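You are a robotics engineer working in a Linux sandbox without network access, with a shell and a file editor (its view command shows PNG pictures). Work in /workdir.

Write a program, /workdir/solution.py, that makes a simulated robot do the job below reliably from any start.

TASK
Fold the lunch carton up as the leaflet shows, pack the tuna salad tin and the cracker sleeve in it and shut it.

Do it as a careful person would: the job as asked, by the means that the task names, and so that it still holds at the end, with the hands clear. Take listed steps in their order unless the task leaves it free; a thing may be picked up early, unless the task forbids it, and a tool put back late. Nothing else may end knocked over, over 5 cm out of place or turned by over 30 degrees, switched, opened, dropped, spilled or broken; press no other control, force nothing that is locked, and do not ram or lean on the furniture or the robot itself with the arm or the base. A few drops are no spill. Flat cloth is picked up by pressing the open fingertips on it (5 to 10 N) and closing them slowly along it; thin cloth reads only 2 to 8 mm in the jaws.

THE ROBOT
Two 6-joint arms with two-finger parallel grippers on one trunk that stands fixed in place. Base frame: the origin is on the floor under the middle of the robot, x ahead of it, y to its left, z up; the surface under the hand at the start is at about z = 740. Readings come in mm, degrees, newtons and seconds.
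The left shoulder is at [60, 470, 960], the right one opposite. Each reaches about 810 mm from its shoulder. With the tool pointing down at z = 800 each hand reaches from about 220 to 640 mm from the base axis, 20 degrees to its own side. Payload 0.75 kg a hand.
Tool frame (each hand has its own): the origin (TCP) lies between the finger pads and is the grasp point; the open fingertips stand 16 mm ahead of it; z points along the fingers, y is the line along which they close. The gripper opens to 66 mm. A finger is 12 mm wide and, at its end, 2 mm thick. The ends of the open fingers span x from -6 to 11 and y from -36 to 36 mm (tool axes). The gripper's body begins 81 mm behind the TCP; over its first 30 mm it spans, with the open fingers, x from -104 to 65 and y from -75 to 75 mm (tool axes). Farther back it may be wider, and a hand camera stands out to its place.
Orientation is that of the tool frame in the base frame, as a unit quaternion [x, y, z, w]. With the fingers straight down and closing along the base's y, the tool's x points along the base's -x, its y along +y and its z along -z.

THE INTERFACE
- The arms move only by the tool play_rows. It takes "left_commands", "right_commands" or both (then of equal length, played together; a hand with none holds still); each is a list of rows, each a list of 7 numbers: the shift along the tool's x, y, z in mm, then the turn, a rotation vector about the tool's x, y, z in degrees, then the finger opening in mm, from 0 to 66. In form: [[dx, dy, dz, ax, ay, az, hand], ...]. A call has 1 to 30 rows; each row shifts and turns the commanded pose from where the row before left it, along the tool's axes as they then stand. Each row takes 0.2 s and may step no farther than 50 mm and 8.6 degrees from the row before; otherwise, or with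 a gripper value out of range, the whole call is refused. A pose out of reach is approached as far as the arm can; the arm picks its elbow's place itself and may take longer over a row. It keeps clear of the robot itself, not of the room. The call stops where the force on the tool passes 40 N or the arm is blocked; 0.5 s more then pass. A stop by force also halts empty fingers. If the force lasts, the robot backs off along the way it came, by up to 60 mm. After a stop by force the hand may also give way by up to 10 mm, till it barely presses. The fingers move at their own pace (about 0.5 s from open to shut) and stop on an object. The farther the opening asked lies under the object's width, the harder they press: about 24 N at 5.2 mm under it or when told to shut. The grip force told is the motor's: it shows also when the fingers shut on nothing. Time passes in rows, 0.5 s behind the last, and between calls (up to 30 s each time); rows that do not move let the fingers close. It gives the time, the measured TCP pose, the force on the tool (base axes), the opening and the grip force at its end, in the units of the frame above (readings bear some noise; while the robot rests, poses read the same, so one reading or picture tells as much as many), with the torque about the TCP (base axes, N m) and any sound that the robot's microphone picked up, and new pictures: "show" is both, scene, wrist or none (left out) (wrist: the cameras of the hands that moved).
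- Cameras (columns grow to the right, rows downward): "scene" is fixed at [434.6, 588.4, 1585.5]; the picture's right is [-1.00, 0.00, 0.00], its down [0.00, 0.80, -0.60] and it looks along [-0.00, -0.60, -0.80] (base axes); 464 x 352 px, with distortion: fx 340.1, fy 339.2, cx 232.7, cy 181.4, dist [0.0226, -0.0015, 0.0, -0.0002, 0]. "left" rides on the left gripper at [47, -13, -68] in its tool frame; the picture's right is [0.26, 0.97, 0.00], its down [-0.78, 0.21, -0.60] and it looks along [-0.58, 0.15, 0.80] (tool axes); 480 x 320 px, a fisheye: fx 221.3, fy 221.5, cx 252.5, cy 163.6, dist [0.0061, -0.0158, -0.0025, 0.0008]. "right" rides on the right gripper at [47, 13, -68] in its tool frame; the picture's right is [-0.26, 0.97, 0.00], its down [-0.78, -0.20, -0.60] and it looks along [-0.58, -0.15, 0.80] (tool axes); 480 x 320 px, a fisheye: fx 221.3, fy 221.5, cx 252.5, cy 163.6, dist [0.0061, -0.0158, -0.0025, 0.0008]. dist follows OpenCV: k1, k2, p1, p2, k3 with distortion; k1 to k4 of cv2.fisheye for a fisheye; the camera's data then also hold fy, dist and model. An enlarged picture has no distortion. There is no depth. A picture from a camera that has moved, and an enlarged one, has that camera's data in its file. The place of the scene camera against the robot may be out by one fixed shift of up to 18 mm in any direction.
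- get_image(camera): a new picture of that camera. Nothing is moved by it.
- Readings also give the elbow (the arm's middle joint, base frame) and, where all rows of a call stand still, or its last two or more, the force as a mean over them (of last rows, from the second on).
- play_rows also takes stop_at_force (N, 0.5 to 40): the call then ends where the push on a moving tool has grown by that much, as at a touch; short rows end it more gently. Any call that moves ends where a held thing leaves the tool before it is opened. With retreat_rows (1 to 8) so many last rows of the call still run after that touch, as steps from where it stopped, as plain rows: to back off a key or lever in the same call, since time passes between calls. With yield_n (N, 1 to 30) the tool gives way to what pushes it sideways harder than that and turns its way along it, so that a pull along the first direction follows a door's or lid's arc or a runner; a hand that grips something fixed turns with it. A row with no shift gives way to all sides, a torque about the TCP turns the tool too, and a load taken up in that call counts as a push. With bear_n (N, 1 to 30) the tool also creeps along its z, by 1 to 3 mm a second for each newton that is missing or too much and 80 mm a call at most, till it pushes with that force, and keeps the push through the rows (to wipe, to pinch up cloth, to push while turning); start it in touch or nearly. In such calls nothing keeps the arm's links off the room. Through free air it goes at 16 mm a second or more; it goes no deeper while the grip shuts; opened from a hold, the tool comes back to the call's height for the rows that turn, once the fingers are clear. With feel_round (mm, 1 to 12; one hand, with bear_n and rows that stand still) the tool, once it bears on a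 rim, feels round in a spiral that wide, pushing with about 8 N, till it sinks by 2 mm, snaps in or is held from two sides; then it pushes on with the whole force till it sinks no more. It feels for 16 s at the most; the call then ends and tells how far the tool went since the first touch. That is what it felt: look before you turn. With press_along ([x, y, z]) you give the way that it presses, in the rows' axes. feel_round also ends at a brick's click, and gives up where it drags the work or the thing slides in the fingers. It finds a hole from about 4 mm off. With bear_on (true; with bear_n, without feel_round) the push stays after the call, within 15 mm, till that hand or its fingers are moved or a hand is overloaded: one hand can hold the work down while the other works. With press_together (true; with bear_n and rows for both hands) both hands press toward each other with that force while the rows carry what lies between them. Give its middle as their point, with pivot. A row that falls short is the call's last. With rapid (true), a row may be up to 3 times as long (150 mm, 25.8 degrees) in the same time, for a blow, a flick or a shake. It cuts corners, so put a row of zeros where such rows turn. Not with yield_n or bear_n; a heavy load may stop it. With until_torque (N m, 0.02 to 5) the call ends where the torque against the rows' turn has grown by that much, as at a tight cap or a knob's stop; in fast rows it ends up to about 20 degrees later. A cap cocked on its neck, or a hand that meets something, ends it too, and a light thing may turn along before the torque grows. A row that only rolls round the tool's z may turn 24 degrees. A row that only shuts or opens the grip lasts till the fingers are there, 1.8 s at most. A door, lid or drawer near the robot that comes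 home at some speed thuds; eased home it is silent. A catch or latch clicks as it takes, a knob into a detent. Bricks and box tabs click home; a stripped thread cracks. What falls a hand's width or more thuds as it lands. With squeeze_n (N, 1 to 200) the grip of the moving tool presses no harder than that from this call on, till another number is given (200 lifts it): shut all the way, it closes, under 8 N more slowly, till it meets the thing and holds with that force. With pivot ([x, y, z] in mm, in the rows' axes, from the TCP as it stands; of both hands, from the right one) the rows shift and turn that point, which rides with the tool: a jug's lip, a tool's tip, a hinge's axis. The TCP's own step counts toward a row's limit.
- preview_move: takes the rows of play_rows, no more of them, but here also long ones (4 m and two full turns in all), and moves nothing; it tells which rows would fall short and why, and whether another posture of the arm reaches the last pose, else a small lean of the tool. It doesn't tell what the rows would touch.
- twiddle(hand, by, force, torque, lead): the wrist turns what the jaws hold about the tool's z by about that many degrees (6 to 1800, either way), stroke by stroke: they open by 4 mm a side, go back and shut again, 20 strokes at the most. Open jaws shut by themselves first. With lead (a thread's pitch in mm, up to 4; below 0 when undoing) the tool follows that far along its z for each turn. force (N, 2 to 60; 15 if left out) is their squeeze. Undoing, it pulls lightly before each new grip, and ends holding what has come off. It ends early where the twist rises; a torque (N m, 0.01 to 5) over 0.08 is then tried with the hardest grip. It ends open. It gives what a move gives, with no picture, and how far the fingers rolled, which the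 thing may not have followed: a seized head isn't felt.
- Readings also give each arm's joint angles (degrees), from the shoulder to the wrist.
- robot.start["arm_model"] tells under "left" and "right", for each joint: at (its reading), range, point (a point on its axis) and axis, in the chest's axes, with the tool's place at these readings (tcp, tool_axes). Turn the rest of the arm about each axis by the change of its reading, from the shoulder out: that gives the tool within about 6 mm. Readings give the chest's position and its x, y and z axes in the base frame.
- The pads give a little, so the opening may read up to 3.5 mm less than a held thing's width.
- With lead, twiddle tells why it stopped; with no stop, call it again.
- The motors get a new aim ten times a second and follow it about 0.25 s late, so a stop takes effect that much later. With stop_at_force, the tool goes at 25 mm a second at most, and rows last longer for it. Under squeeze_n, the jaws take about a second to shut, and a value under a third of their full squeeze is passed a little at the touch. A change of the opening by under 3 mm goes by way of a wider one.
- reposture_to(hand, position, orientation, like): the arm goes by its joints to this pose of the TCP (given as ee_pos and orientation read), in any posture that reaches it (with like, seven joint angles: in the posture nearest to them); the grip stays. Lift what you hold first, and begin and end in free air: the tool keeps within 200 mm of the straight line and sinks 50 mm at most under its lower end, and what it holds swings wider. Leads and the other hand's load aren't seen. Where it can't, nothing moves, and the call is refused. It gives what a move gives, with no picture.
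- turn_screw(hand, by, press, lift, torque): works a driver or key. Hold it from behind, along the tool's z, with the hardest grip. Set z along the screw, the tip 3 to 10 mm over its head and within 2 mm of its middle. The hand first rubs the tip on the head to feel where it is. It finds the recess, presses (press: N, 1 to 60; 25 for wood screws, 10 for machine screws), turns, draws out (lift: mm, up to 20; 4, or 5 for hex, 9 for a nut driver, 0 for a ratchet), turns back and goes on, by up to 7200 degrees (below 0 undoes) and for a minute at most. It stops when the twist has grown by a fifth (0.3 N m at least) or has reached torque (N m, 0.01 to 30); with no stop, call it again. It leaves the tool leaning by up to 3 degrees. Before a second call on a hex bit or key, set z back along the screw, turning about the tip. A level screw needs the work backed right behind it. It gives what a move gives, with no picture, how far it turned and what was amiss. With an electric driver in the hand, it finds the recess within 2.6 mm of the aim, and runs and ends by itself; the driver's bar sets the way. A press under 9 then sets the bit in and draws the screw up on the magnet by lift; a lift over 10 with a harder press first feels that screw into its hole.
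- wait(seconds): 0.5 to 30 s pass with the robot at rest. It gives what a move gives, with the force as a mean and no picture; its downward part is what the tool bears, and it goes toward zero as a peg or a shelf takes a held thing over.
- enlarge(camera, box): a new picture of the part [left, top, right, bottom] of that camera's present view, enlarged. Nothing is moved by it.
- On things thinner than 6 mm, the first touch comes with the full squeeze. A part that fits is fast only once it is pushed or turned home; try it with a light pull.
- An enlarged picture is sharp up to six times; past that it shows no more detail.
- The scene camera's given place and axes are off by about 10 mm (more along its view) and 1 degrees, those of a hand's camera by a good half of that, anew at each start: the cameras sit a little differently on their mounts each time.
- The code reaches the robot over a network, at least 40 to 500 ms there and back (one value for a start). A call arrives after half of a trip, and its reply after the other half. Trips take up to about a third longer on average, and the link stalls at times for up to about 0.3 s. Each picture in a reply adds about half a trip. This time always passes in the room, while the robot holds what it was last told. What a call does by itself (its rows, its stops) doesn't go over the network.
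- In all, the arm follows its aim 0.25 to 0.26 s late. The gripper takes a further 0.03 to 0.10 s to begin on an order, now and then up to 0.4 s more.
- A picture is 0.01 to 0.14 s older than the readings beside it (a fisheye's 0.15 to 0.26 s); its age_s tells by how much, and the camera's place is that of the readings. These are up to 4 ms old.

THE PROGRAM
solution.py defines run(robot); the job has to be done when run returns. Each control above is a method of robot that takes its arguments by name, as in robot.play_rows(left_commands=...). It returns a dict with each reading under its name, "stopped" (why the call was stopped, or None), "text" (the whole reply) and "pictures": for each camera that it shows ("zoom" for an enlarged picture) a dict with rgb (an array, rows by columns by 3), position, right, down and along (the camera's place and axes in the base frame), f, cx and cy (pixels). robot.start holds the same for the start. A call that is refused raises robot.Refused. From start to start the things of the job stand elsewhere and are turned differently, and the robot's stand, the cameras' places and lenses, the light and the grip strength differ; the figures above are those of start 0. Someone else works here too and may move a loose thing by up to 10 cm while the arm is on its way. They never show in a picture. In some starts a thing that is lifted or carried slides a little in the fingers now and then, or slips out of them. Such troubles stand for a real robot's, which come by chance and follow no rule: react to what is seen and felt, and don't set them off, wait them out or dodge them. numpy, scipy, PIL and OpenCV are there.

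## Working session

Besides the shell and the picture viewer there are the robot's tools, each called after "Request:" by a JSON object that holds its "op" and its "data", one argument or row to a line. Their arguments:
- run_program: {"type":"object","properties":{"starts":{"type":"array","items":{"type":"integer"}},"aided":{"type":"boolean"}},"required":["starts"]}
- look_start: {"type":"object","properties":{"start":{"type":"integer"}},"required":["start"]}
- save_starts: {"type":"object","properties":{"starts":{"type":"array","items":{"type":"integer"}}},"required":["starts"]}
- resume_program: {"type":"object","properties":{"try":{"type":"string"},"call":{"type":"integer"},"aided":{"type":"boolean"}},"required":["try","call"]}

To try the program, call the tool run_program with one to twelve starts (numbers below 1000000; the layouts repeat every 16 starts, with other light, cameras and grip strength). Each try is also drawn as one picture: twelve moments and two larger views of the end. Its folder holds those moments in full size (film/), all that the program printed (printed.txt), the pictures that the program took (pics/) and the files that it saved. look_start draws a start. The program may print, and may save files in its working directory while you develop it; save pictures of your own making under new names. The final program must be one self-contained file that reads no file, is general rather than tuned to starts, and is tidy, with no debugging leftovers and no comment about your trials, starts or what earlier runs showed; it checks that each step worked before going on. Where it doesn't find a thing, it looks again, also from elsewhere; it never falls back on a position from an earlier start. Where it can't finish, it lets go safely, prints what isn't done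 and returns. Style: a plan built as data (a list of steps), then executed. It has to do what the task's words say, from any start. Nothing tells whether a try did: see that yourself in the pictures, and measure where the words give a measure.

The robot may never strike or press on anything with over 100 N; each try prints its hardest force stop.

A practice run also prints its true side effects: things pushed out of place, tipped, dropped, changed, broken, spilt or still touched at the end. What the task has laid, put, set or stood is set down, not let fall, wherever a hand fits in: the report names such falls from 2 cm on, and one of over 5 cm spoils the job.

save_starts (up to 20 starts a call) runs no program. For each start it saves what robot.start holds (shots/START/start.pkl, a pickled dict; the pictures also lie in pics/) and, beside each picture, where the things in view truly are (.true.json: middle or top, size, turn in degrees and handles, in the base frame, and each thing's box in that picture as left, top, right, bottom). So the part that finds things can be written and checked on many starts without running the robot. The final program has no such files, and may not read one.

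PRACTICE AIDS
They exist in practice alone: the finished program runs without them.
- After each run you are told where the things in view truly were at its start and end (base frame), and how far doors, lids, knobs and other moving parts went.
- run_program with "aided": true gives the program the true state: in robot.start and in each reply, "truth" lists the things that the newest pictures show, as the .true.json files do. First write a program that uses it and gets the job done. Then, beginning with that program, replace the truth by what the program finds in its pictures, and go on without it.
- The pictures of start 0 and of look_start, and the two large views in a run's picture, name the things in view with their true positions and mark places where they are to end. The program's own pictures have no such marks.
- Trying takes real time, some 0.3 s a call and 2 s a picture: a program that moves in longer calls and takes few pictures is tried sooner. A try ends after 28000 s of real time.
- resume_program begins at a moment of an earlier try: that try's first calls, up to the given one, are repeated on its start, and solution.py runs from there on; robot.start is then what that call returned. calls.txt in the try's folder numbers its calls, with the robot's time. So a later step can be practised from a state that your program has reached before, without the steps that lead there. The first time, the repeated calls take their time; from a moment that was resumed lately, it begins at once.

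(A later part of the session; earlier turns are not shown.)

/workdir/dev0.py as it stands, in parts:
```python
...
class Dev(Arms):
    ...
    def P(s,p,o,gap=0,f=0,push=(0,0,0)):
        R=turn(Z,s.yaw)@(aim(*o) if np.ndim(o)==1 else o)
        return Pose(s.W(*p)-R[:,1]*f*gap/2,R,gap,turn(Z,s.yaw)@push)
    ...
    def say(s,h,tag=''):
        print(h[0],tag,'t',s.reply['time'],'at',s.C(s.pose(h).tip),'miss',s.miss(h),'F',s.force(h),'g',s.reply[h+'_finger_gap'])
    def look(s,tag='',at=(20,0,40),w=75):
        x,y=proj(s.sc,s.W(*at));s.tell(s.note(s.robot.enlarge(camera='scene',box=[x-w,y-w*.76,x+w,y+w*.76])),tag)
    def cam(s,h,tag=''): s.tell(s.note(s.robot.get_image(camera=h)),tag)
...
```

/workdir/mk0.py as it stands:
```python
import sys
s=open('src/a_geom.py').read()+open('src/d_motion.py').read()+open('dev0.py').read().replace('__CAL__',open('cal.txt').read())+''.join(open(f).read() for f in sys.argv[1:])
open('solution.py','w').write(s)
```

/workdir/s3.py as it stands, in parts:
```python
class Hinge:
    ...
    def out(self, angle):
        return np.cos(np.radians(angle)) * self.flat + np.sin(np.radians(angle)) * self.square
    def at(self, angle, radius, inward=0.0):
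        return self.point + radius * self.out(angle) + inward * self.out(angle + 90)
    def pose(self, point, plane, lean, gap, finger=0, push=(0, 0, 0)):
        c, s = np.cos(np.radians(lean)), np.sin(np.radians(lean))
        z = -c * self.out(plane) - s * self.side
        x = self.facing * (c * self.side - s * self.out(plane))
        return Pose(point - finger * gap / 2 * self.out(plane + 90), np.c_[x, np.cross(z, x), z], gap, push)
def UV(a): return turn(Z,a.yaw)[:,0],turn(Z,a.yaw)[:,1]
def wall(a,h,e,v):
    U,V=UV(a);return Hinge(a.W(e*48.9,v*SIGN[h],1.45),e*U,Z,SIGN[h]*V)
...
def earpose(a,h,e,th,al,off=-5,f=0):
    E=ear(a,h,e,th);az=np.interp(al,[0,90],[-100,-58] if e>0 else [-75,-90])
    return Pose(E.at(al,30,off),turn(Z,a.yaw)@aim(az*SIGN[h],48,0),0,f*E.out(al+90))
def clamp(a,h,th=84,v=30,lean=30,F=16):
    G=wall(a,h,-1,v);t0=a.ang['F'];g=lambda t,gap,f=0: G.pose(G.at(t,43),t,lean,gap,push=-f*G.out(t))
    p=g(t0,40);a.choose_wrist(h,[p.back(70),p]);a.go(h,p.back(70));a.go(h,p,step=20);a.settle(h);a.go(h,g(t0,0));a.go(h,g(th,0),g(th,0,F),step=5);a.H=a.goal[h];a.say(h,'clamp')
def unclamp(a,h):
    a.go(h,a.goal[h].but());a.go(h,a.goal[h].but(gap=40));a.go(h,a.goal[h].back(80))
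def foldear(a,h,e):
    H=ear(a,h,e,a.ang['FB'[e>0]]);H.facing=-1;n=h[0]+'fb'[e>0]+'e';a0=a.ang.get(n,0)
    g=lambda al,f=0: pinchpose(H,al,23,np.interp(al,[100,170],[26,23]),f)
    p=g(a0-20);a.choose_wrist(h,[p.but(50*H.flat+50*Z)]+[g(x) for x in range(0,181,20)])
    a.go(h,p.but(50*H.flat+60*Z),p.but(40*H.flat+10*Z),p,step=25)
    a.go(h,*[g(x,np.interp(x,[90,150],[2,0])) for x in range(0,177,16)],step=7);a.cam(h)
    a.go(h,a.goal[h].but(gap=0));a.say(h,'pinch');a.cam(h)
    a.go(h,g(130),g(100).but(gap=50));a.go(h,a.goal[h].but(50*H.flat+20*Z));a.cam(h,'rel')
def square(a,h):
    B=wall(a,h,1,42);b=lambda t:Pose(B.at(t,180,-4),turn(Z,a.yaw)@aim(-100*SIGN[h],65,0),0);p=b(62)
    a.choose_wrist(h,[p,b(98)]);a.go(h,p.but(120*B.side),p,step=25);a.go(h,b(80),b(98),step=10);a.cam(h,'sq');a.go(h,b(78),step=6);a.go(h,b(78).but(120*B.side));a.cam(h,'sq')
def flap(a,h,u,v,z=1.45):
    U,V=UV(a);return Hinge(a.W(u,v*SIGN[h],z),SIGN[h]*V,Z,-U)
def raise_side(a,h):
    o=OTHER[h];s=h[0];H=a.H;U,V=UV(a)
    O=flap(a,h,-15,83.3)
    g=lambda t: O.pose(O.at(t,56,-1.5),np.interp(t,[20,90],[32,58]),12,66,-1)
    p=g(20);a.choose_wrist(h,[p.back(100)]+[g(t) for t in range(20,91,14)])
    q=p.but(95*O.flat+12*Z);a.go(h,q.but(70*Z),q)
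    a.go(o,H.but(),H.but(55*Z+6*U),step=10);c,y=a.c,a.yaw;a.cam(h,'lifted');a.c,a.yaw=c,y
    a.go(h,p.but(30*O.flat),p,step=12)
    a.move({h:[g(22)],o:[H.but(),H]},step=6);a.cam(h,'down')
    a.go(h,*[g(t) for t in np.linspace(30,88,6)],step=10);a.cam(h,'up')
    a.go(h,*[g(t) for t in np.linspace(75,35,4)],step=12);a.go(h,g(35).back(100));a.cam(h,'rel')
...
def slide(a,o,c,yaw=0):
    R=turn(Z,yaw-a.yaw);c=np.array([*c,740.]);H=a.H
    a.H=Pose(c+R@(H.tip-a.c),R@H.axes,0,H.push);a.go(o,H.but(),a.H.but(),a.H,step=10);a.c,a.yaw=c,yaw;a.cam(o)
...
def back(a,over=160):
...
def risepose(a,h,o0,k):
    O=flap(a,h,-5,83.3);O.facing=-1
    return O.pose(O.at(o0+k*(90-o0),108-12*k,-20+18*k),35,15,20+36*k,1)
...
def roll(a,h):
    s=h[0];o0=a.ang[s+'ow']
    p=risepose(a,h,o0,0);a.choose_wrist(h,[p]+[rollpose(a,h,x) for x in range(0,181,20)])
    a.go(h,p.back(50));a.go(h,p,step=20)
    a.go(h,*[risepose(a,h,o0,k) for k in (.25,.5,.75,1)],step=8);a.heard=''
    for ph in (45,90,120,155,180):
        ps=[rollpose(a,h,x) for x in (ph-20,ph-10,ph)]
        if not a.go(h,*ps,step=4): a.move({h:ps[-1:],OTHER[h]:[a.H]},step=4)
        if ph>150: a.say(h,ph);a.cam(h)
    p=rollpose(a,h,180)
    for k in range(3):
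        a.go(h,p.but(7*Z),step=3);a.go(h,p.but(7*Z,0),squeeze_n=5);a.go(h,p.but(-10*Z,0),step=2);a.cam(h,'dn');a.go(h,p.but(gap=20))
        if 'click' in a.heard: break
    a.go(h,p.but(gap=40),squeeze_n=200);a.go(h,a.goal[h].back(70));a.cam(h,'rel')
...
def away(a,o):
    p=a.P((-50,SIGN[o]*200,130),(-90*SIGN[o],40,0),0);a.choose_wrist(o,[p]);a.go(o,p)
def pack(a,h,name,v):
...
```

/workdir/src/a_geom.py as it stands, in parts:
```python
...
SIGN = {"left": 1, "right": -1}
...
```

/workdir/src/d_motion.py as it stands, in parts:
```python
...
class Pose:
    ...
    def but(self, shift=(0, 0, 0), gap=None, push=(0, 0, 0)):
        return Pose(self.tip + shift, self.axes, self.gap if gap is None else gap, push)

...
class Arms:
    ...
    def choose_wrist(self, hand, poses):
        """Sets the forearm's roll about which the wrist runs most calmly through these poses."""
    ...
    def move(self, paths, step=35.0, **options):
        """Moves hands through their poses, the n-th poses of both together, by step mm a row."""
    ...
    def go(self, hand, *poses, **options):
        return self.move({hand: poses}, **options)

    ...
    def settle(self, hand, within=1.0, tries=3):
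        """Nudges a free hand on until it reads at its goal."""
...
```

Request:
{"op": "resume_program", "data": {
  "try": "048_start0",
  "call": 70,
  "aided": true
}}

```text
start 0: the program ran to its end; ended at 460 s after 183 calls; force stops 2, the hardest at 47 N; side effects: none; picture: runs/052_start0/film.png
truly, at the start (base frame, mm): lunch carton middle [382.0, -1.0, 741.0], turned -92.0 degrees; tuna salad tin middle [433.0, 342.0, 749.0], turned -69.0 degrees; lunch carton inside top [386.0, -1.0, 743.0], turned -92.0 degrees; cracker sleeve middle [360.0, -313.0, 749.0], turned -81.0 degrees; lunch carton left front ear middle [306.0, 102.0, 741.0], turned to -0.0 degrees (shut 90.0, open 0.0); lunch carton left outer wall middle [386.0, 114.0, 741.0], turned to -0.0 degrees (shut 90.0, open 0.0); lunch carton left wall top middle [387.0, 148.0, 741.0], turned to -0.0 degrees (shut 90.0, open 0.0); lunch carton left inner wall middle [388.0, 182.0, 741.0], turned to -0.0 degrees (shut 90.0, open 0.0); lunch carton right wall top middle [377.0, -151.0, 741.0], turned to -0.0 degrees (shut 90.0, open 0.0); lunch carton right front ear middle [300.0, -100.0, 741.0], turned to -0.0 degrees (shut 90.0, open 0.0); lunch carton right inner wall middle [376.0, -185.0, 741.0], turned to -0.0 degrees (shut 90.0, open 0.0); lunch carton right outer wall middle [378.0, -116.0, 741.0], turned to -0.0 degrees (shut 90.0, open 0.0); lunch carton front wall middle [302.0, 1.0, 741.0], turned to 0.0 degrees (shut 90.0, open 0.0); lunch carton left back ear middle [464.0, 97.0, 741.0], turned to 0.0 degrees (shut 90.0, open 0.0); lunch carton right back ear middle [458.0, -105.0, 741.0], turned to 0.0 degrees (shut 90.0, open 0.0); lunch carton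 back wall middle [463.0, -4.0, 741.0], turned to -0.0 degrees (shut 90.0, open 0.0)
truly, at the end (base frame, mm): lunch carton middle [388.0, -6.0, 741.0], turned -99.0 degrees; tuna salad tin middle [433.0, 342.0, 749.0], turned -69.0 degrees; lunch carton inside top [392.0, -7.0, 743.0], turned -99.0 degrees; cracker sleeve middle [360.0, -313.0, 749.0], turned -81.0 degrees; lunch carton left inner wall middle [412.0, 136.0, 780.0], turned to 0.9 degrees (shut 90.0, open 0.0); lunch carton right wall top middle [368.0, -131.0, 791.0], turned to 37.0 degrees (shut 90.0, open 0.0); lunch carton right inner wall middle [372.0, -105.0, 810.0], turned to 66.3 degrees (shut 90.0, open 0.0); lunch carton right outer wall middle [371.0, -110.0, 765.0], turned to 47.0 degrees (shut 90.0, open 0.0); lunch carton left front ear middle [373.0, 76.0, 772.0], turned to 94.1 degrees (shut 90.0, open 0.0); lunch carton right front ear middle [347.0, -81.0, 772.0], turned to 88.4 degrees (shut 90.0, open 0.0); lunch carton left outer wall middle [407.0, 107.0, 742.0], turned to 0.8 degrees (shut 90.0, open 0.0); lunch carton left back ear middle [470.0, 83.0, 766.0], turned to 1.6 degrees (shut 90.0, open 0.0); lunch carton right back ear middle [425.0, -105.0, 776.0], turned to 57.8 degrees (shut 90.0, open 0.0); lunch carton left lid wing middle [518.0, 69.0, 829.0], turned to 0.1 degrees (shut 90.0, open 0.0); lunch carton right lid wing middle [487.0, -119.0, 829.0], turned to 0.8 degrees (shut 90.0, open 0.0); lunch carton front wall middle [339.0, 2.0, 773.0], turned to 88.2 degrees (shut 90.0, open 0.0)
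truly, parts that move: lunch carton left front ear turns from 90 (shut) to 0 (open) degrees: -0 at the start, -13.3 to 172 on the way, 94.1 at the end; lunch carton left outer wall turns from 90 (shut) to 0 (open) degrees: -0 at the start, -3 to 3.3 on the way, 0.8 at the end; lunch carton left wall top turns from 90 (shut) to 0 (open) degrees: -0 at the start, -0 to 157.6 on the way, 91.5 at the end; lunch carton left inner wall turns from 90 (shut) to 0 (open) degrees: -0 at the start, -0.5 to 10.1 on the way, 0.9 at the end; lunch carton right wall top turns from 90 (shut) to 0 (open) degrees: -0 at the start, -1.1 to 69.2 on the way, 37 at the end; lunch carton right front ear turns from 90 (shut) to 0 (open) degrees: -0 at the start, -13.3 to 172 on the way, 88.4 at the end; lunch carton right inner wall turns from 90 (shut) to 0 (open) degrees: -0 at the start, -0 to 114.6 on the way, 66.3 at the end; lunch carton right outer wall turns from 90 (shut) to 0 (open) degrees: -0 at the start, -0 to 90.6 on the way, 47 at the end
w=32
  LOOK  [389.2   1.7] 7.6 0 B=52 F=89 lfe=94 lwt=18 rbe=42 rfe=96 row=32
  LOOK sq [389.3   1.7] 7.4 0 B=52 F=89 lfe=94 rbe=42 rfe=96 row=32
  LOOK sq [389.3   1.7] 7.4 0 B=53 F=89 lfe=94 rbe=42 rfe=96 row=32
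  TEXT ["left hand out of reach, approached as far as the arm can: row 17 (row 17: the arm would meet the robot's body; short by 3.0 mm and 1.0 degrees)"]
  TEXT ['stopped in row 3 (left hand): the force on the tool passed its limit at 46 N (the readings are from after the stop); the commanded pose is now the measured one']
  TEXT ['stopped in row 4 (left hand): the force on the tool passed its limit at 47 N (the readings are from after the stop); the commanded pose is now the measured one']
l 155 t 350.2 at [-4.  68.8 21.4] miss [ 1.2 -1.4  0.9] F [-2.1  4.4  3.9] g 29.8
  LOOK  [391.7   0.2] 7.2 0 B=53 F=89 lfe=99 liw=9 lwt=158 rbe=42 rfe=96 row=31
l 180 t 352.6 at [-3.5 83.5 27.5] miss [ 1.4  0.9 -0.1] F [-4.2  5.8  1.4] g 15.4
  LOOK  [391.8   0.2] 7.0 0 B=53 F=89 lfe=93 liw=6 lwt=150 rbe=42 rfe=96 row=31
  LOOK dn [391.   0.] 6.1 0 B=53 F=91 lfe=93 liw=6 lwt=155 rbe=42 rfe=96 row=31
  LOOK dn [391.3  -0.2] 5.9 0 B=53 F=91 lfe=93 liw=6 lwt=155 rbe=42 rfe=96 row=31
  LOOK dn [392.8  -0.2] 6.2 0 B=54 F=90 lfe=94 liw=6 lwt=153 rbe=42 rfe=96 row=31
  LOOK rel [386.7   6.8] 8.0 1 B=54 F=88 lfe=94 lwt=92 rbe=42 rfe=96 row=30
  LOOK  [389.8   7.2] 7.9 0 lfe=94 lwt=92 rbe=42 rfe=96 row=30
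l clamp t 396.0 at [-52.4  33.3  41.5] miss [-2.5  3.  -3. ] F [ 0.4 -2.5  9.1] g 2.2
  LOOK  [393.  -1.] -6.1 0 B=55 F=87 lfe=94 lwt=92 rbe=42 rfe=96 row=30
  LOOK sq [393.1  -1. ] -6.0 0 B=55 F=87 lfe=94 lwt=92 rbe=42 rfe=96
  LOOK sq [393.  -1.] -6.1 0 B=55 F=87 lfe=94 lwt=92 rfe=96 row=30
r 155 t 429.3 at [ -2.8 -68.2  24.6] miss [2.4 1.9 4.1] F [-2.  -4.3  3.7] g 30.5
  LOOK  [393.3  -0.8] -6.5 0 B=49 F=88 lfe=94 lwt=92 rbe=88 rfe=89 riw=95 row=88 rwt=58
r 180 t 431.2 at [ -7.9 -78.   24.7] miss [-2.3  5.1 -2.9] F [-2.1 -2.5 -3.1] g 18.2
  LOOK  [390.8  -3.2] -8.2 0 B=49 F=88 lfe=94 lwt=92 rbe=90 rfe=89 riw=114 row=90 rwt=55
  LOOK dn [386.   -8.2] -11.1 0 B=50 F=88 lfe=94 lwt=92 rbe=89 rfe=89 riw=112 row=89 rwt=50
  LOOK dn [387.  -8.] -10.4 0 B=50 F=88 lfe=94 lwt=92 rbe=89 rfe=89 riw=113 row=89 rwt=50
  LOOK dn [387.7  -7.8] -10.0 0 B=51 F=88 lfe=94 lwt=92 rbe=89 rfe=89 riw=112 row=89 rwt=51
  LOOK rel [386.8  -8. ] -10.7 0 B=52 F=88 lfe=94 lwt=92 rbe=59 rfe=88 riw=66 row=48 rwt=37
  LOOK  [388.2  -6. ] -9.3 0 lfe=94 lwt=92 rbe=58 rfe=88 riw=66 row=47 rwt=37
```

```bash
cd /workdir; head -36 runs/052_start0/printed.txt | cut -c1-170; ls runs/052_start0/pics/*.png | head -30 | xargs -n1 basename | tr '\n' ' '
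```

```text
  LOOK  [364.2  -1.2] 21.4 0 lbe=-10 lfe=-13 rbe=-10 rfe=-13
r clamp t 173.5 at [-49.8 -29.   43.4] miss [ 0.2  1.2 -1. ] F [-2.9 -2.3 16. ] g 2.4
  LOOK  [380.8  -1. ] 2.4 0 B=85 F=89 lfe=-13 rbe=-10 rfe=-13
  TEXT ['stopped in row 14 (left hand): the held thing left the tool; the commanded pose is now the measured one']
  LOOK  [385.3  -5. ] -1.1 0 B=85 F=88 lbe=-10 lfe=170 rbe=-10 rfe=-13
l pinch t 186.1 at [-48.7  63.1  38.2] miss [-0.1 -0.2  0.2] F [ 1.9 -0.4 -0.1] g 4.2
  LOOK  [385.8  -4.7] -0.4 0 B=84 F=88 lbe=-10 lfe=172 rbe=-10 rfe=-13
  LOOK rel [385.2  -4. ] 0.2 0 B=84 F=88 lbe=-10 lfe=94 rbe=-10 rfe=-13
  LOOK  [381.  -2.] 2.1 0 B=100 F=90 lbe=8 lfe=94 rbe=-10 rfe=-13
l pinch t 199.2 at [58.6 56.  36.9] miss [ 0.3  2.9 -2.5] F [ 1.  -0.6 -3. ] g 0.0
  LOOK  [381.   -1.8] 2.0 0 B=99 F=90 lbe=7 lfe=94 rbe=-10 rfe=-13
  LOOK rel [374.8   4. ] 5.9 0 B=101 F=90 lfe=94 rfe=-13
  LOOK  [375.   4.] 5.6 0 lfe=94 rbe=-10 rfe=-13
l clamp t 221.7 at [-48.6  30.2  45. ] miss [1.8 0.4 0.6] F [ 3.8 -4.4 10.9] g 2.4
  LOOK  [379.    7.7] 7.6 0 B=84 F=87 lfe=94 rbe=-10 rfe=172
r pinch t 231.8 at [-49.3 -64.7  36.4] miss [ 6.4 -5.6 -3. ] F [ 0.1 -4.1  2.8] g 3.8
  LOOK  [378.8   7.7] 7.6 0 B=84 F=88 lfe=94 rbe=-10 rfe=172
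  LOOK rel [378.8   7.7] 7.6 0 B=84 F=87 lfe=94 rbe=-10 rfe=96
  LOOK  [375.7   6. ] 5.9 0 B=101 F=88 lfe=94 rbe=9 rfe=96
r pinch t 243.8 at [ 57.1 -55.   36.3] miss [ 0.1 -1.  -3.1] F [ 3.8  1.7 -4.8] g 0.0
  LOOK  [375.7   6. ] 5.9 0 B=99 F=88 lfe=94 rbe=7 rfe=96
  LOOK rel [366.   -1.3] -0.7 0 B=87 F=88 lfe=94 rfe=96
  LOOK lifted [375.   5.] 5.5 26 B=80 F=62 lfe=94 rfe=96
  LOOK down [379.3   1.7] 6.6 4 B=78 F=86 lfe=94 low=3 rbe=3 rfe=96 riw=4 row=3 rwt=13
  LOOK up [378.7   8.7] 7.9 0 B=36 F=86 lfe=94 rbe=80 rfe=96 row=79
  LOOK rel [378.7   8.7] 7.9 0 B=51 F=86 lfe=94 rbe=45 rfe=96 row=34
  LOOK  [378.8   8.2] 7.9 0 lfe=94 rbe=44 rfe=96 row=34
r clamp t 290.0 at [-52.4 -29.4  43.8] miss [-2.   0.3 -0.6] F [-3.5 -3.4 18.3] g 2.4
  LOOK lifted [375.8   8.3] 8.7 30 B=52 F=59 lfe=94 rbe=44 rfe=96 row=33
  LOOK down [386.3   9.7] 5.8 5 B=52 F=87 lfe=94 liw=8 low=3 lwt=11 rbe=44 rfe=96 row=33
  LOOK up [399.8  -4.7] -2.3 11 B=52 F=92 lfe=94 liw=3 low=3 lwt=44 rbe=43 rfe=96 row=33
  LOOK rel [379.8   2.7] 8.9 0 B=52 F=87 lfe=94 lwt=18 rbe=43 rfe=96 row=32
  LOOK  [389.2   1.7] 7.6 0 B=52 F=89 lfe=94 lwt=18 rbe=42 rfe=96 row=32
  LOOK sq [389.3   1.7] 7.4 0 B=52 F=89 lfe=94 rbe=42 rfe=96 row=32
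  LOOK sq [389.3   1.7] 7.4 0 B=53 F=89 lfe=94 rbe=42 rfe=96 row=32
  TEXT ["left hand out of reach, approached as far as the arm can: row 17 (row 17: the arm would meet the robot's body; short by 3.0 mm and 1.0 degrees)"]
094_scene.png 095_zoom.png 101_right.png 105_left.png 107_left.png 110_left.png 114_left.png 116_left.png 119_left.png 126_zoom.png 138_right.png 140_right.png 143_right.png 146_right.png 149_right.png 152_right.png 157_right.png 160_right.png 162_right.png 166_right.png 172_zoom.png 183_left.png 187_left.png 189_left.png 192_left.png 194_right.png 198_left.png 201_left.png 211_left.png 213_left.png 
```

```bash
cd /workdir; python3 - <<'E'
s=open('s3.py').read()
i=s.index('def square');j=s.index('def flap')
s=s[:i]+'''def pushear(a,h,e=1,top=145):
    th=89;U,V=UV(a);V=V*SIGN[h];n=h[0]+'fb'[e>0]+'e';a0=-12
    ps=[earpose(a,h,e,th,al,f=1.) for al in np.linspace(a0,top,11)];p=earpose(a,h,e,th,a0,-16)
    a.choose_wrist(h,[p.back(60)]+ps);a.go(h,p.but(70*V+70*Z),p.but(40*V+10*Z),p,step=25)
    a.go(h,*ps,step=8);a.cam(h,'over')
    a.go(h,*[earpose(a,h,e,th,al) for al in np.linspace(top-15,75,4)],step=10);a.go(h,a.goal[h].back(70));a.cam(h,'rel')
def lidclamp(a,h,F=2):
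    G=wall(a,h,1,42);G.facing=-1;t0=a.ang['B'];g=lambda t,gap,f=0: G.pose(G.at(t,126),t,45,gap,push=-f*Z)
    p=g(t0,50);a.choose_wrist(h,[p.back(90),p]);a.go(h,p.back(90));a.go(h,p,step=20);a.go(h,g(t0,14));a.go(h,g(91,14),step=8);a.settle(h);a.go(h,g(90,0));a.go(h,g(90,0,F),step=5);a.H=a.goal[h];a.say(h,'lidclamp')
'''+s[j:]
s=s.replace("s=h[0];o0=a.ang[s+'ow']","s=h[0];o0=20").replace("H.but(55*Z+6*U)","H.but(60*Z)").replace("a.go(h,p.back(50));a.go(h,p,step=20)\n    a.go(h,*[risepose(a,h,o0,k) for k in (.25,.5,.75,1)]","a.go(h,p.back(50).but(60*Z),p.back(50));a.go(h,p,step=20)\n    a.go(h,*[risepose(a,h,o0,k) for k in (.2,.4,.6,.8,1)]")
s=s.replace("p=a.P((-50,SIGN[o]*200,130)","p=a.P((0,SIGN[o]*230,140)")
open('s3.py','w').write(s)
E
cat > e.py <<'E'
def run(robot):
    a=Dev(robot);a.ang.update(F=87,B=85);a.look()
    clamp(a,'right',88,F=0);slide(a,'right',(385,0));unclamp(a,'right');away(a,'right');a.look()
    lidclamp(a,'right');a.look();foldear(a,'left',-1);pushear(a,'left');away(a,'left');unclamp(a,'right');away(a,'right');a.look()
    lidclamp(a,'left');a.look();foldear(a,'right',-1);pushear(a,'right');away(a,'right');raise_side(a,'right');away(a,'right');unclamp(a,'left');away(a,'left');a.look()
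    assert a.ang['row']>15
    lidclamp(a,'right');a.look();raise_side(a,'left');assert a.ang['low']>15
    slide(a,'right',(395,0),8);roll(a,'left');away(a,'left');unclamp(a,'right');away(a,'right');a.look()
    lidclamp(a,'left');slide(a,'left',(395,0),-8);roll(a,'right');away(a,'right');unclamp(a,'left');away(a,'left');a.look()
E
python3 mk0.py s3.py e.py; python3 dry.py 364,-1,21
```

```text
lidclamp 381 right err 0.1 54/48/-107 -128/-59/-85
pushear 376 left err 0.4 36/-61/-5 123/-61/-64 118/-56/-59 117/-54/-63
away 470 left err 0.1 67/-25/-44 128/-51/-73
foldear 369 right err 0.1 -126/-52/73 -25/-61/3 -21/-70/-1 -14/-67/-0
pushear 376 right err 0.5 -34/-62/5 -121/-62/64 -116/-56/59 -114/-54/62
away 470 right err 0.1 -65/-26/44 -126/-52/73
raise_side 389 right err 0.2 -126/-52/73 98/47/-59 110/50/-77
away 470 right err 0.1 102/37/-57 54/48/-107
lidclamp 381 right err 0.1 54/48/-107 -128/-59/-85
raise_side 389 left err 0.4 128/-51/-73 -96/47/60 -108/50/77
roll 456 left err 0.5 -100/37/58 56/-45/80 46/-54/95
roll 460 left err 2.5 37/-14/78 39/-6/76 -1/4/117 8/11/108
away 470 left err 0.0 20/68/104 -57/40/104
lidclamp 381 left err 0.0 -57/40/104 128/-51/82
roll 456 right err 0.5 -131/-61/71 -54/-46/-80 -44/-55/-95
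roll 460 right err 2.3 -34/-14/-78 -37/-7/-75 3/3/-116 -6/10/-108
away 470 right err 0.0 -18/67/-103 59/40/-104
away 470 left err 0.0 131/-61/92 -47/57/109
ok 215.7999999999963
```

Request:
{"op": "resume_program", "data": {
  "try": "048_start0",
  "call": 70,
  "aided": true
}}

```text
start 0: the program crashed; ended at 313 s after 86 calls; force stops 0; side effects: none; picture: runs/053_start0/film.png
truly, at the start (base frame, mm): lunch carton middle [382.0, -1.0, 741.0], turned -92.0 degrees; tuna salad tin middle [433.0, 342.0, 749.0], turned -69.0 degrees; lunch carton inside top [386.0, -1.0, 743.0], turned -92.0 degrees; cracker sleeve middle [360.0, -313.0, 749.0], turned -81.0 degrees; lunch carton left front ear middle [306.0, 102.0, 741.0], turned to -0.0 degrees (shut 90.0, open 0.0); lunch carton left outer wall middle [386.0, 114.0, 741.0], turned to -0.0 degrees (shut 90.0, open 0.0); lunch carton left wall top middle [387.0, 148.0, 741.0], turned to -0.0 degrees (shut 90.0, open 0.0); lunch carton left inner wall middle [388.0, 182.0, 741.0], turned to -0.0 degrees (shut 90.0, open 0.0); lunch carton right wall top middle [377.0, -151.0, 741.0], turned to -0.0 degrees (shut 90.0, open 0.0); lunch carton right front ear middle [300.0, -100.0, 741.0], turned to -0.0 degrees (shut 90.0, open 0.0); lunch carton right inner wall middle [376.0, -185.0, 741.0], turned to -0.0 degrees (shut 90.0, open 0.0); lunch carton right outer wall middle [378.0, -116.0, 741.0], turned to -0.0 degrees (shut 90.0, open 0.0); lunch carton front wall middle [302.0, 1.0, 741.0], turned to 0.0 degrees (shut 90.0, open 0.0); lunch carton left back ear middle [464.0, 97.0, 741.0], turned to 0.0 degrees (shut 90.0, open 0.0); lunch carton right back ear middle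 [458.0, -105.0, 741.0], turned to 0.0 degrees (shut 90.0, open 0.0); lunch carton back wall middle [463.0, -4.0, 741.0], turned to -0.0 degrees (shut 90.0, open 0.0)
truly, at the end (base frame, mm): lunch carton middle [367.0, -14.0, 741.0], turned -89.0 degrees; tuna salad tin middle [433.0, 342.0, 749.0], turned -69.0 degrees; lunch carton inside top [371.0, -13.0, 743.0], turned -89.0 degrees; cracker sleeve middle [360.0, -313.0, 749.0], turned -81.0 degrees; lunch carton right inner wall middle [370.0, -195.0, 755.0], turned to 0.7 degrees (shut 90.0, open 0.0); lunch carton left inner wall middle [363.0, 170.0, 743.0], turned to 0.4 degrees (shut 90.0, open 0.0); lunch carton left lid wing middle [434.0, 83.0, 849.0], turned to 1.1 degrees (shut 90.0, open 0.0); lunch carton right lid wing middle [437.0, -107.0, 849.0], turned to 0.8 degrees (shut 90.0, open 0.0); lunch carton left wall top middle [364.0, 136.0, 742.0], turned to 0.6 degrees (shut 90.0, open 0.0); lunch carton right wall top middle [369.0, -163.0, 743.0], turned to 20.7 degrees (shut 90.0, open 0.0); lunch carton left front ear middle [307.0, 87.0, 770.0], turned to 0.9 degrees (shut 90.0, open 0.0); lunch carton left outer wall middle [364.0, 101.0, 742.0], turned to 0.5 degrees (shut 90.0, open 0.0); lunch carton right front ear middle [311.0, -116.0, 770.0], turned to 2.0 degrees (shut 90.0, open 0.0); lunch carton left back ear middle [403.0, 71.0, 776.0], turned to 80.2 degrees (shut 90.0, open 0.0); lunch carton right outer wall middle [369.0, -129.0, 741.0], turned to -0.0 degrees (shut 90.0, open 0.0); lunch carton right back ear middle [406.0, -98.0, 776.0], turned to 75.5 degrees (shut 90.0, open 0.0)
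truly, parts that move: lunch carton left front ear turns from 90 (shut) to 0 (open) degrees: -0 at the start, -13.3 to 5 on the way, 0.9 at the end; lunch carton left outer wall turns from 90 (shut) to 0 (open) degrees: -0 at the start, -0 to 2.9 on the way, 0.5 at the end; lunch carton left wall top turns from 90 (shut) to 0 (open) degrees: -0 at the start, -0 to 0.6 on the way, 0.6 at the end; lunch carton left inner wall turns from 90 (shut) to 0 (open) degrees: -0 at the start, -0 to 0.4 on the way, 0.4 at the end; lunch carton right wall top turns from 90 (shut) to 0 (open) degrees: -0 at the start, -0 to 48 on the way, 20.7 at the end; lunch carton right front ear turns from 90 (shut) to 0 (open) degrees: -0 at the start, -13.3 to 6.5 on the way, 2 at the end; lunch carton right inner wall turns from 90 (shut) to 0 (open) degrees: -0 at the start, -0 to 9.2 on the way, 0.7 at the end; lunch carton right outer wall turns from 90 (shut) to 0 (open) degrees: -0 at the start, -0 to 4.8 on the way, -0 at the end
  LOOK  [364.2  -1.2] 21.4 0 lbe=-10 lfe=-13 rbe=-10 rfe=-13
r clamp t 173.6 at [-50.  -29.   44.8] miss [-0.   1.1  0.3] F [-4.3 -4.   2.4] g 2.4
  LOOK  [383.   -0.8] 1.3 0 B=85 F=88 lfe=-13 rbe=-10 rfe=-13
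  LOOK  [383.  -1.] 1.3 0 lbe=-10 lfe=-13 rbe=-10 rfe=-13
r lidclamp t 193.8 at [ 49.9 -42.5 127.3] miss [ 1.  -0.5 -0.1] F [-1.4 -1.4  2. ] g 2.0
  LOOK  [381.1  -3.9] 1.7 0 B=88 F=88 lbe=-10 lfe=-13 rbe=-10 rfe=-13
  LOOK  [395.   -6.7] 0.5 0 B=94 F=95 lbe=-10 lfe=5 rbe=-10
l pinch t 204.1 at [-63.8  60.2  38.7] miss [ 0.9  1.3 -0.7] F [-0.9  1.5  1. ] g 0.0
  LOOK  [395.   -6.7] 0.5 0 B=94 F=93 lbe=-10 lfe=4 rbe=-10
  LOOK rel [397.   -5.7] -0.7 0 B=95 F=88 L=-3 lbe=-10 rbe=-10
  LOOK over [394.   -6.7] 0.5 0 B=92 F=88 lbe=156 rbe=-10
  LOOK rel [394.   -6.7] 0.5 0 B=92 F=88 lbe=80 rbe=-10
  LOOK  [391.   -6.2] 0.6 0 lbe=80 rbe=-10 rfe=-13
l lidclamp t 246.8 at [ 49.6  41.3 126.5] miss [ 0.7 -0.7 -1. ] F [-5.4  3.3  1.6] g 2.0
  LOOK  [390.1  -6.1] 0.9 0 B=88 F=88 lbe=80
  LOOK  [403.   -2.7] 1.9 0 B=93 F=94 lbe=80 rbe=-10 rfe=6
r pinch t 256.7 at [-63.4 -59.3  38.4] miss [ 0.5 -0.3 -1. ] F [-0.4 -0.3  2.1] g 0.0
  LOOK  [403.  -3.] 2.2 0 B=93 F=93 lbe=80 rbe=-10 rfe=4
  LOOK rel [404.   -3.8] 2.9 0 B=92 F=88 lbe=80 rbe=-10
  LOOK over [401.   -2.7] 1.9 0 B=91 F=88 lbe=80 rbe=148
  LOOK rel [401.   -2.9] 2.1 0 B=91 lbe=80 rbe=76
  LOOK lifted [396.4  -4. ] 1.1 14 B=76 lbe=80 rbe=76
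  LOOK down [389.7   2.1] 1.0 14 B=92 L=10 lbe=80 rbe=76 riw=9 row=3 rwt=17
  LOOK up [392.   26.9] 0.7 37 B=92 L=33 lbe=80 rbe=76 rfe=4 riw=4 row=4 rwt=48
  LOOK rel [366.6 -13.2] 0.9 11 B=76 L=24 lbe=80 low=3 rbe=76 rwt=21
  LOOK  [366.8 -13.8] 1.0 0 lbe=80 rbe=76 rwt=21
Traceback (most recent call last):
  File "solution.py", line 483, in run
    assert a.ang['row']>15
           ^^^^^^^^^^^^^^^
AssertionError
```

```bash
cd /workdir; python3 - <<'E'
s=open('s3.py').read()
s=s.replace("O.pose(O.at(t,56,-1.5),np.interp(t,[20,90],[32,58]),12,66,-1)","O.pose(O.at(t,51,-1.5),np.interp(t,[24,90],[20,58]),12,66,-1)")
s=s.replace("p=g(20);a.choose_wrist(h,[p.back(100)]","p=g(23);a.choose_wrist(h,[p.back(100)]").replace("q=p.but(95*O.flat+12*Z)","q=p.but(100*O.flat+12*Z)")
s=s.replace("a.go(o,H.but(),H.but(60*Z),step=10)","G=wall(a,o,-1,30);a.go(o,H.but(),G.pose(G.at(63,43)+62*Z,63,30,0),step=10)").replace("a.move({h:[g(22)]","a.move({h:[g(24)]")
open('s3.py','w').write(s)
E
cat > e.py <<'E'
def run(robot):
    a=Dev(robot);a.ang.update(F=87,B=85);a.look()
    clamp(a,'right',88);slide(a,'right',(390,0));foldear(a,'left',-1);pushear(a,'left');away(a,'left');unclamp(a,'right');away(a,'right');a.look()
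    clamp(a,'left',88);a.cam('left');foldear(a,'right',-1);pushear(a,'right');away(a,'right');raise_side(a,'right');away(a,'right');unclamp(a,'left');away(a,'left');a.look()
    assert a.ang['row']>15
    clamp(a,'right',88);a.cam('right');raise_side(a,'left');assert a.ang['low']>15
    slide(a,'right',(405,0),8);away(a,'left');unclamp(a,'right');away(a,'right');a.look()
    lidclamp(a,'right');a.look();roll(a,'left');away(a,'left');unclamp(a,'right');away(a,'right');a.look()
E
python3 mk0.py s3.py e.py; python3 dry.py 364,-1,21 | tail -1
```

```text
ok 156.39999999999966
```

Request:
{"op": "resume_program", "data": {
  "try": "048_start0",
  "call": 70,
  "aided": true
}}

```text
start 0: the program ran to its end; ended at 404 s after 142 calls; force stops 0; side effects: none; picture: runs/054_start0/film.png
truly, at the start (base frame, mm): lunch carton middle [382.0, -1.0, 741.0], turned -92.0 degrees; tuna salad tin middle [433.0, 342.0, 749.0], turned -69.0 degrees; lunch carton inside top [386.0, -1.0, 743.0], turned -92.0 degrees; cracker sleeve middle [360.0, -313.0, 749.0], turned -81.0 degrees; lunch carton left front ear middle [306.0, 102.0, 741.0], turned to -0.0 degrees (shut 90.0, open 0.0); lunch carton left outer wall middle [386.0, 114.0, 741.0], turned to -0.0 degrees (shut 90.0, open 0.0); lunch carton left wall top middle [387.0, 148.0, 741.0], turned to -0.0 degrees (shut 90.0, open 0.0); lunch carton left inner wall middle [388.0, 182.0, 741.0], turned to -0.0 degrees (shut 90.0, open 0.0); lunch carton right wall top middle [377.0, -151.0, 741.0], turned to -0.0 degrees (shut 90.0, open 0.0); lunch carton right front ear middle [300.0, -100.0, 741.0], turned to -0.0 degrees (shut 90.0, open 0.0); lunch carton right inner wall middle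 [376.0, -185.0, 741.0], turned to -0.0 degrees (shut 90.0, open 0.0); lunch carton right outer wall middle [378.0, -116.0, 741.0], turned to -0.0 degrees (shut 90.0, open 0.0); lunch carton front wall middle [302.0, 1.0, 741.0], turned to 0.0 degrees (shut 90.0, open 0.0); lunch carton left back ear middle [464.0, 97.0, 741.0], turned to 0.0 degrees (shut 90.0, open 0.0); lunch carton right back ear middle [458.0, -105.0, 741.0], turned to 0.0 degrees (shut 90.0, open 0.0); lunch carton back wall middle [463.0, -4.0, 741.0], turned to -0.0 degrees (shut 90.0, open 0.0)
truly, at the end (base frame, mm): lunch carton middle [395.0, -2.0, 741.0], turned -84.0 degrees; tuna salad tin middle [433.0, 342.0, 749.0], turned -69.0 degrees; lunch carton inside top [399.0, -1.0, 743.0], turned -84.0 degrees; cracker sleeve middle [364.0, -239.0, 749.0], turned -81.0 degrees; lunch carton right inner wall middle [414.0, -175.0, 784.0], turned to 0.8 degrees (shut 90.0, open 0.0); lunch carton right wall top middle [410.0, -145.0, 769.0], turned to 0.7 degrees (shut 90.0, open 0.0); lunch carton left lid wing middle [443.0, 99.0, 851.0], turned to 0.1 degrees (shut 90.0, open 0.0); lunch carton right lid wing middle [464.0, -89.0, 851.0], turned to 0.7 degrees (shut 90.0, open 0.0); lunch carton left wall top middle [386.0, 78.0, 806.0], turned to 73.7 degrees (shut 90.0, open 0.0); lunch carton right outer wall middle [407.0, -113.0, 755.0], turned to 24.2 degrees (shut 90.0, open 0.0); lunch carton right back ear middle [436.0, -85.0, 773.0], turned to 69.1 degrees (shut 90.0, open 0.0); lunch carton left outer wall middle [385.0, 81.0, 773.0], turned to 89.7 degrees (shut 90.0, open 0.0); lunch carton left inner wall middle [386.0, 74.0, 776.0], turned to 105.4 degrees (shut 90.0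, open 0.0); lunch carton left back ear middle [416.0, 81.0, 773.0], turned to 89.4 degrees (shut 90.0, open 0.0); lunch carton left front ear middle [357.0, 75.0, 773.0], turned to 89.4 degrees (shut 90.0, open 0.0); lunch carton right front ear middle [374.0, -82.0, 773.0], turned to 96.1 degrees (shut 90.0, open 0.0)
truly, parts that move: lunch carton left front ear turns from 90 (shut) to 0 (open) degrees: -0 at the start, -13.3 to 172 on the way, 89.4 at the end; lunch carton left outer wall turns from 90 (shut) to 0 (open) degrees: -0 at the start, -0 to 90.5 on the way, 89.7 at the end; lunch carton left wall top turns from 90 (shut) to 0 (open) degrees: -0 at the start, -0 to 79.3 on the way, 73.7 at the end; lunch carton left inner wall turns from 90 (shut) to 0 (open) degrees: -0 at the start, -0 to 110.1 on the way, 105.4 at the end; lunch carton right wall top turns from 90 (shut) to 0 (open) degrees: -0 at the start, -0 to 1.3 on the way, 0.7 at the end; lunch carton right front ear turns from 90 (shut) to 0 (open) degrees: -0 at the start, -13.3 to 172 on the way, 96.1 at the end; lunch carton right inner wall turns from 90 (shut) to 0 (open) degrees: -0 at the start, -0 to 1.3 on the way, 0.8 at the end; lunch carton right outer wall turns from 90 (shut) to 0 (open) degrees: -0 at the start, -0 to 83.1 on the way, 24.2 at the end
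lfe=95 rbe=-10 rfe=170
r pinch t 233.1 at [-50.2 -63.8  35.4] miss [ 5.6 -5.1 -4. ] F [ 2.  -5.1  3.6] g 3.7
  LOOK  [392.8  -0.7] 2.6 0 B=81 F=87 lbe=68 lfe=95 rbe=-10 rfe=172
  LOOK rel [392.8  -0.8] 2.4 0 B=81 F=86 lbe=68 lfe=95 rbe=-10 rfe=96
  LOOK over [392.2  -1. ] 2.4 0 B=82 F=86 lbe=68 lfe=95 rbe=134 rfe=96
  LOOK rel [392.2  -1. ] 2.4 0 B=81 F=86 lbe=68 lfe=95 rbe=68 rfe=96
  LOOK lifted [390.7  -1.2] 2.4 2 B=81 F=65 lbe=68 lfe=95 rbe=68 rfe=96
  LOOK down [395.3  -4.3] 1.8 7 B=81 F=93 lbe=68 lfe=95 low=3 rbe=68 rfe=96 row=23
  LOOK up [394.   -4.3] 0.7 2 B=74 F=89 lbe=68 lfe=95 rbe=87 rfe=96 row=83
  LOOK rel [394.   -4.3] 0.7 0 B=74 F=86 lbe=68 lfe=95 rfe=96 row=39
  LOOK  [394.  -4.] 0.7 0 lbe=68 lfe=95 rbe=68 rfe=96 row=39
r clamp t 294.7 at [-50.8 -29.4  44.9] miss [-0.4  0.6  0.5] F [-5.7 -6.9 21.1] g 2.5
  LOOK  [391.   -2.9] 1.2 0 B=74 F=91 lbe=68 lfe=95 rbe=68 rfe=96 row=39
  LOOK lifted [386.2  -1. ] 2.7 5 B=74 F=62 lbe=68 lfe=95 rbe=68 rfe=96 row=39
  LOOK down [394.  -2.] 2.1 2 B=74 F=90 lbe=68 lfe=95 low=21 rbe=68 rfe=96 row=39
  LOOK up [394.  -2.] 2.1 0 B=71 F=89 lbe=88 lfe=95 low=86 rbe=68 rfe=96 row=39
  LOOK rel [394.  -2.] 2.1 0 B=71 F=89 lfe=95 low=41 rbe=68 rfe=96 row=39
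  LOOK  [400.    1.2] 6.2 0 B=71 F=90 lfe=95 low=41 rbe=68 rfe=96 row=39
  LOOK  [400.2   1.8] 6.5 0 lbe=68 lfe=95 low=41 rbe=68 rfe=96 row=39
r lidclamp t 342.7 at [ 48.1 -41.8 128.9] miss [-0.8  0.2  1.4] F [-6.3 -3.4  6. ] g 2.2
  LOOK  [386.3  -0.2] 6.5 0 B=81 L=7 rbe=69 rfe=96 row=31
l 155 t 363.6 at [-5.  68.  24.2] miss [ 0.3 -2.3  3.7] F [-2.7  4.6  2.8] g 30.4
  LOOK  [389.2  -3.9] 7.0 0 B=81 F=88 L=7 lbe=89 lfe=95 liw=77 low=90 lwt=79 rbe=68
  TEXT ['stopped in row 5 (left hand): the held thing left the tool; the commanded pose is now the measured one']
  TEXT ['stopped in row 2 (left hand): the held thing left the tool; the commanded pose is now the measured one']
l 180 t 366.5 at [-5.5 78.7 22.1] miss [0. 0. 0.] F [ 1.7 -2.8 -0.4] g 18.1
  LOOK  [390.3  -1.8] 6.5 0 B=82 F=88 L=6 lbe=89 lfe=89 liw=104 low=90 lwt=71 rbe=68
  LOOK dn [393.3  -1. ] 5.8 0 B=84 F=88 L=5 lbe=90 lfe=90 liw=107 low=90 lwt=73 rbe=68
  LOOK dn [394.9  -2. ] 6.0 0 B=84 F=88 L=5 lbe=90 lfe=90 liw=106 low=90 lwt=75 rbe=69
  LOOK dn [395.1  -2. ] 5.7 0 B=84 F=88 L=5 lbe=90 lfe=90 liw=106 low=90 lwt=74 rbe=69
  LOOK rel [395.   -1.8] 6.3 0 B=84 F=87 L=5 lbe=89 lfe=89 liw=105 low=90 lwt=74 rbe=69
  LOOK  [395.   -1.8] 6.2 0 lbe=89 lfe=89 liw=105 low=90 lwt=74 rbe=69 rfe=96 row=24
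```

```bash
cd /workdir; python3 - <<'E'
s=open('s3.py').read()
i=s.index('def lidclamp');j=s.index('def flap')
s=s[:i]+'''def lidclamp(a,h,F=2):
    G=wall(a,h,1,42);G.facing=-1;t0=a.ang['B'];g=lambda t,L,gap,f=0: G.pose(G.at(t,63.5)+62.5*G.out(t+L),t+L,45,gap,push=-f*Z)
    p=g(t0,0,50);a.choose_wrist(h,[p.back(90),p,g(91,8,0)]);a.go(h,p.back(90));a.go(h,p,step=20);a.settle(h);a.go(h,g(t0,0,0));a.go(h,g(t0,0,0,F),g(91,8,0,F),step=3);a.H=a.goal[h];a.say(h,'lidclamp')
def ridge(a,h,F=15):
    p=a.P((-3,68*SIGN[h],66),(-90*SIGN[h],68,180),0);a.choose_wrist(h,[p]);a.go(h,p.but(40*Z).back(60),p.but(15*Z));a.go(h,p,p.but(push=-F*Z),step=3);a.say(h,'ridge');a.cam(h);a.go(h,p.but(15*Z),p.but(40*Z).back(60));a.cam(h)
'''+s[j:]
open('s3.py','w').write(s)
E
cat > e.py <<'E'
def run(robot):
    a=Dev(robot);a.ang.update(F=87,B=84);a.look()
    lidclamp(a,'left');a.cam('left');a.look();slide(a,'left',(400,0),-8);a.look();roll(a,'right');away(a,'right');ridge(a,'right');away(a,'right');unclamp(a,'left');away(a,'left');ridge(a,'left');away(a,'left');a.look()
E
python3 mk0.py s3.py e.py; python3 dry.py 395,-1,6 | tail -1; tail -1 runs/054_start0/calls.txt
```

```text
ok 70.80000000000047
212 403.9 s enlarge
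```

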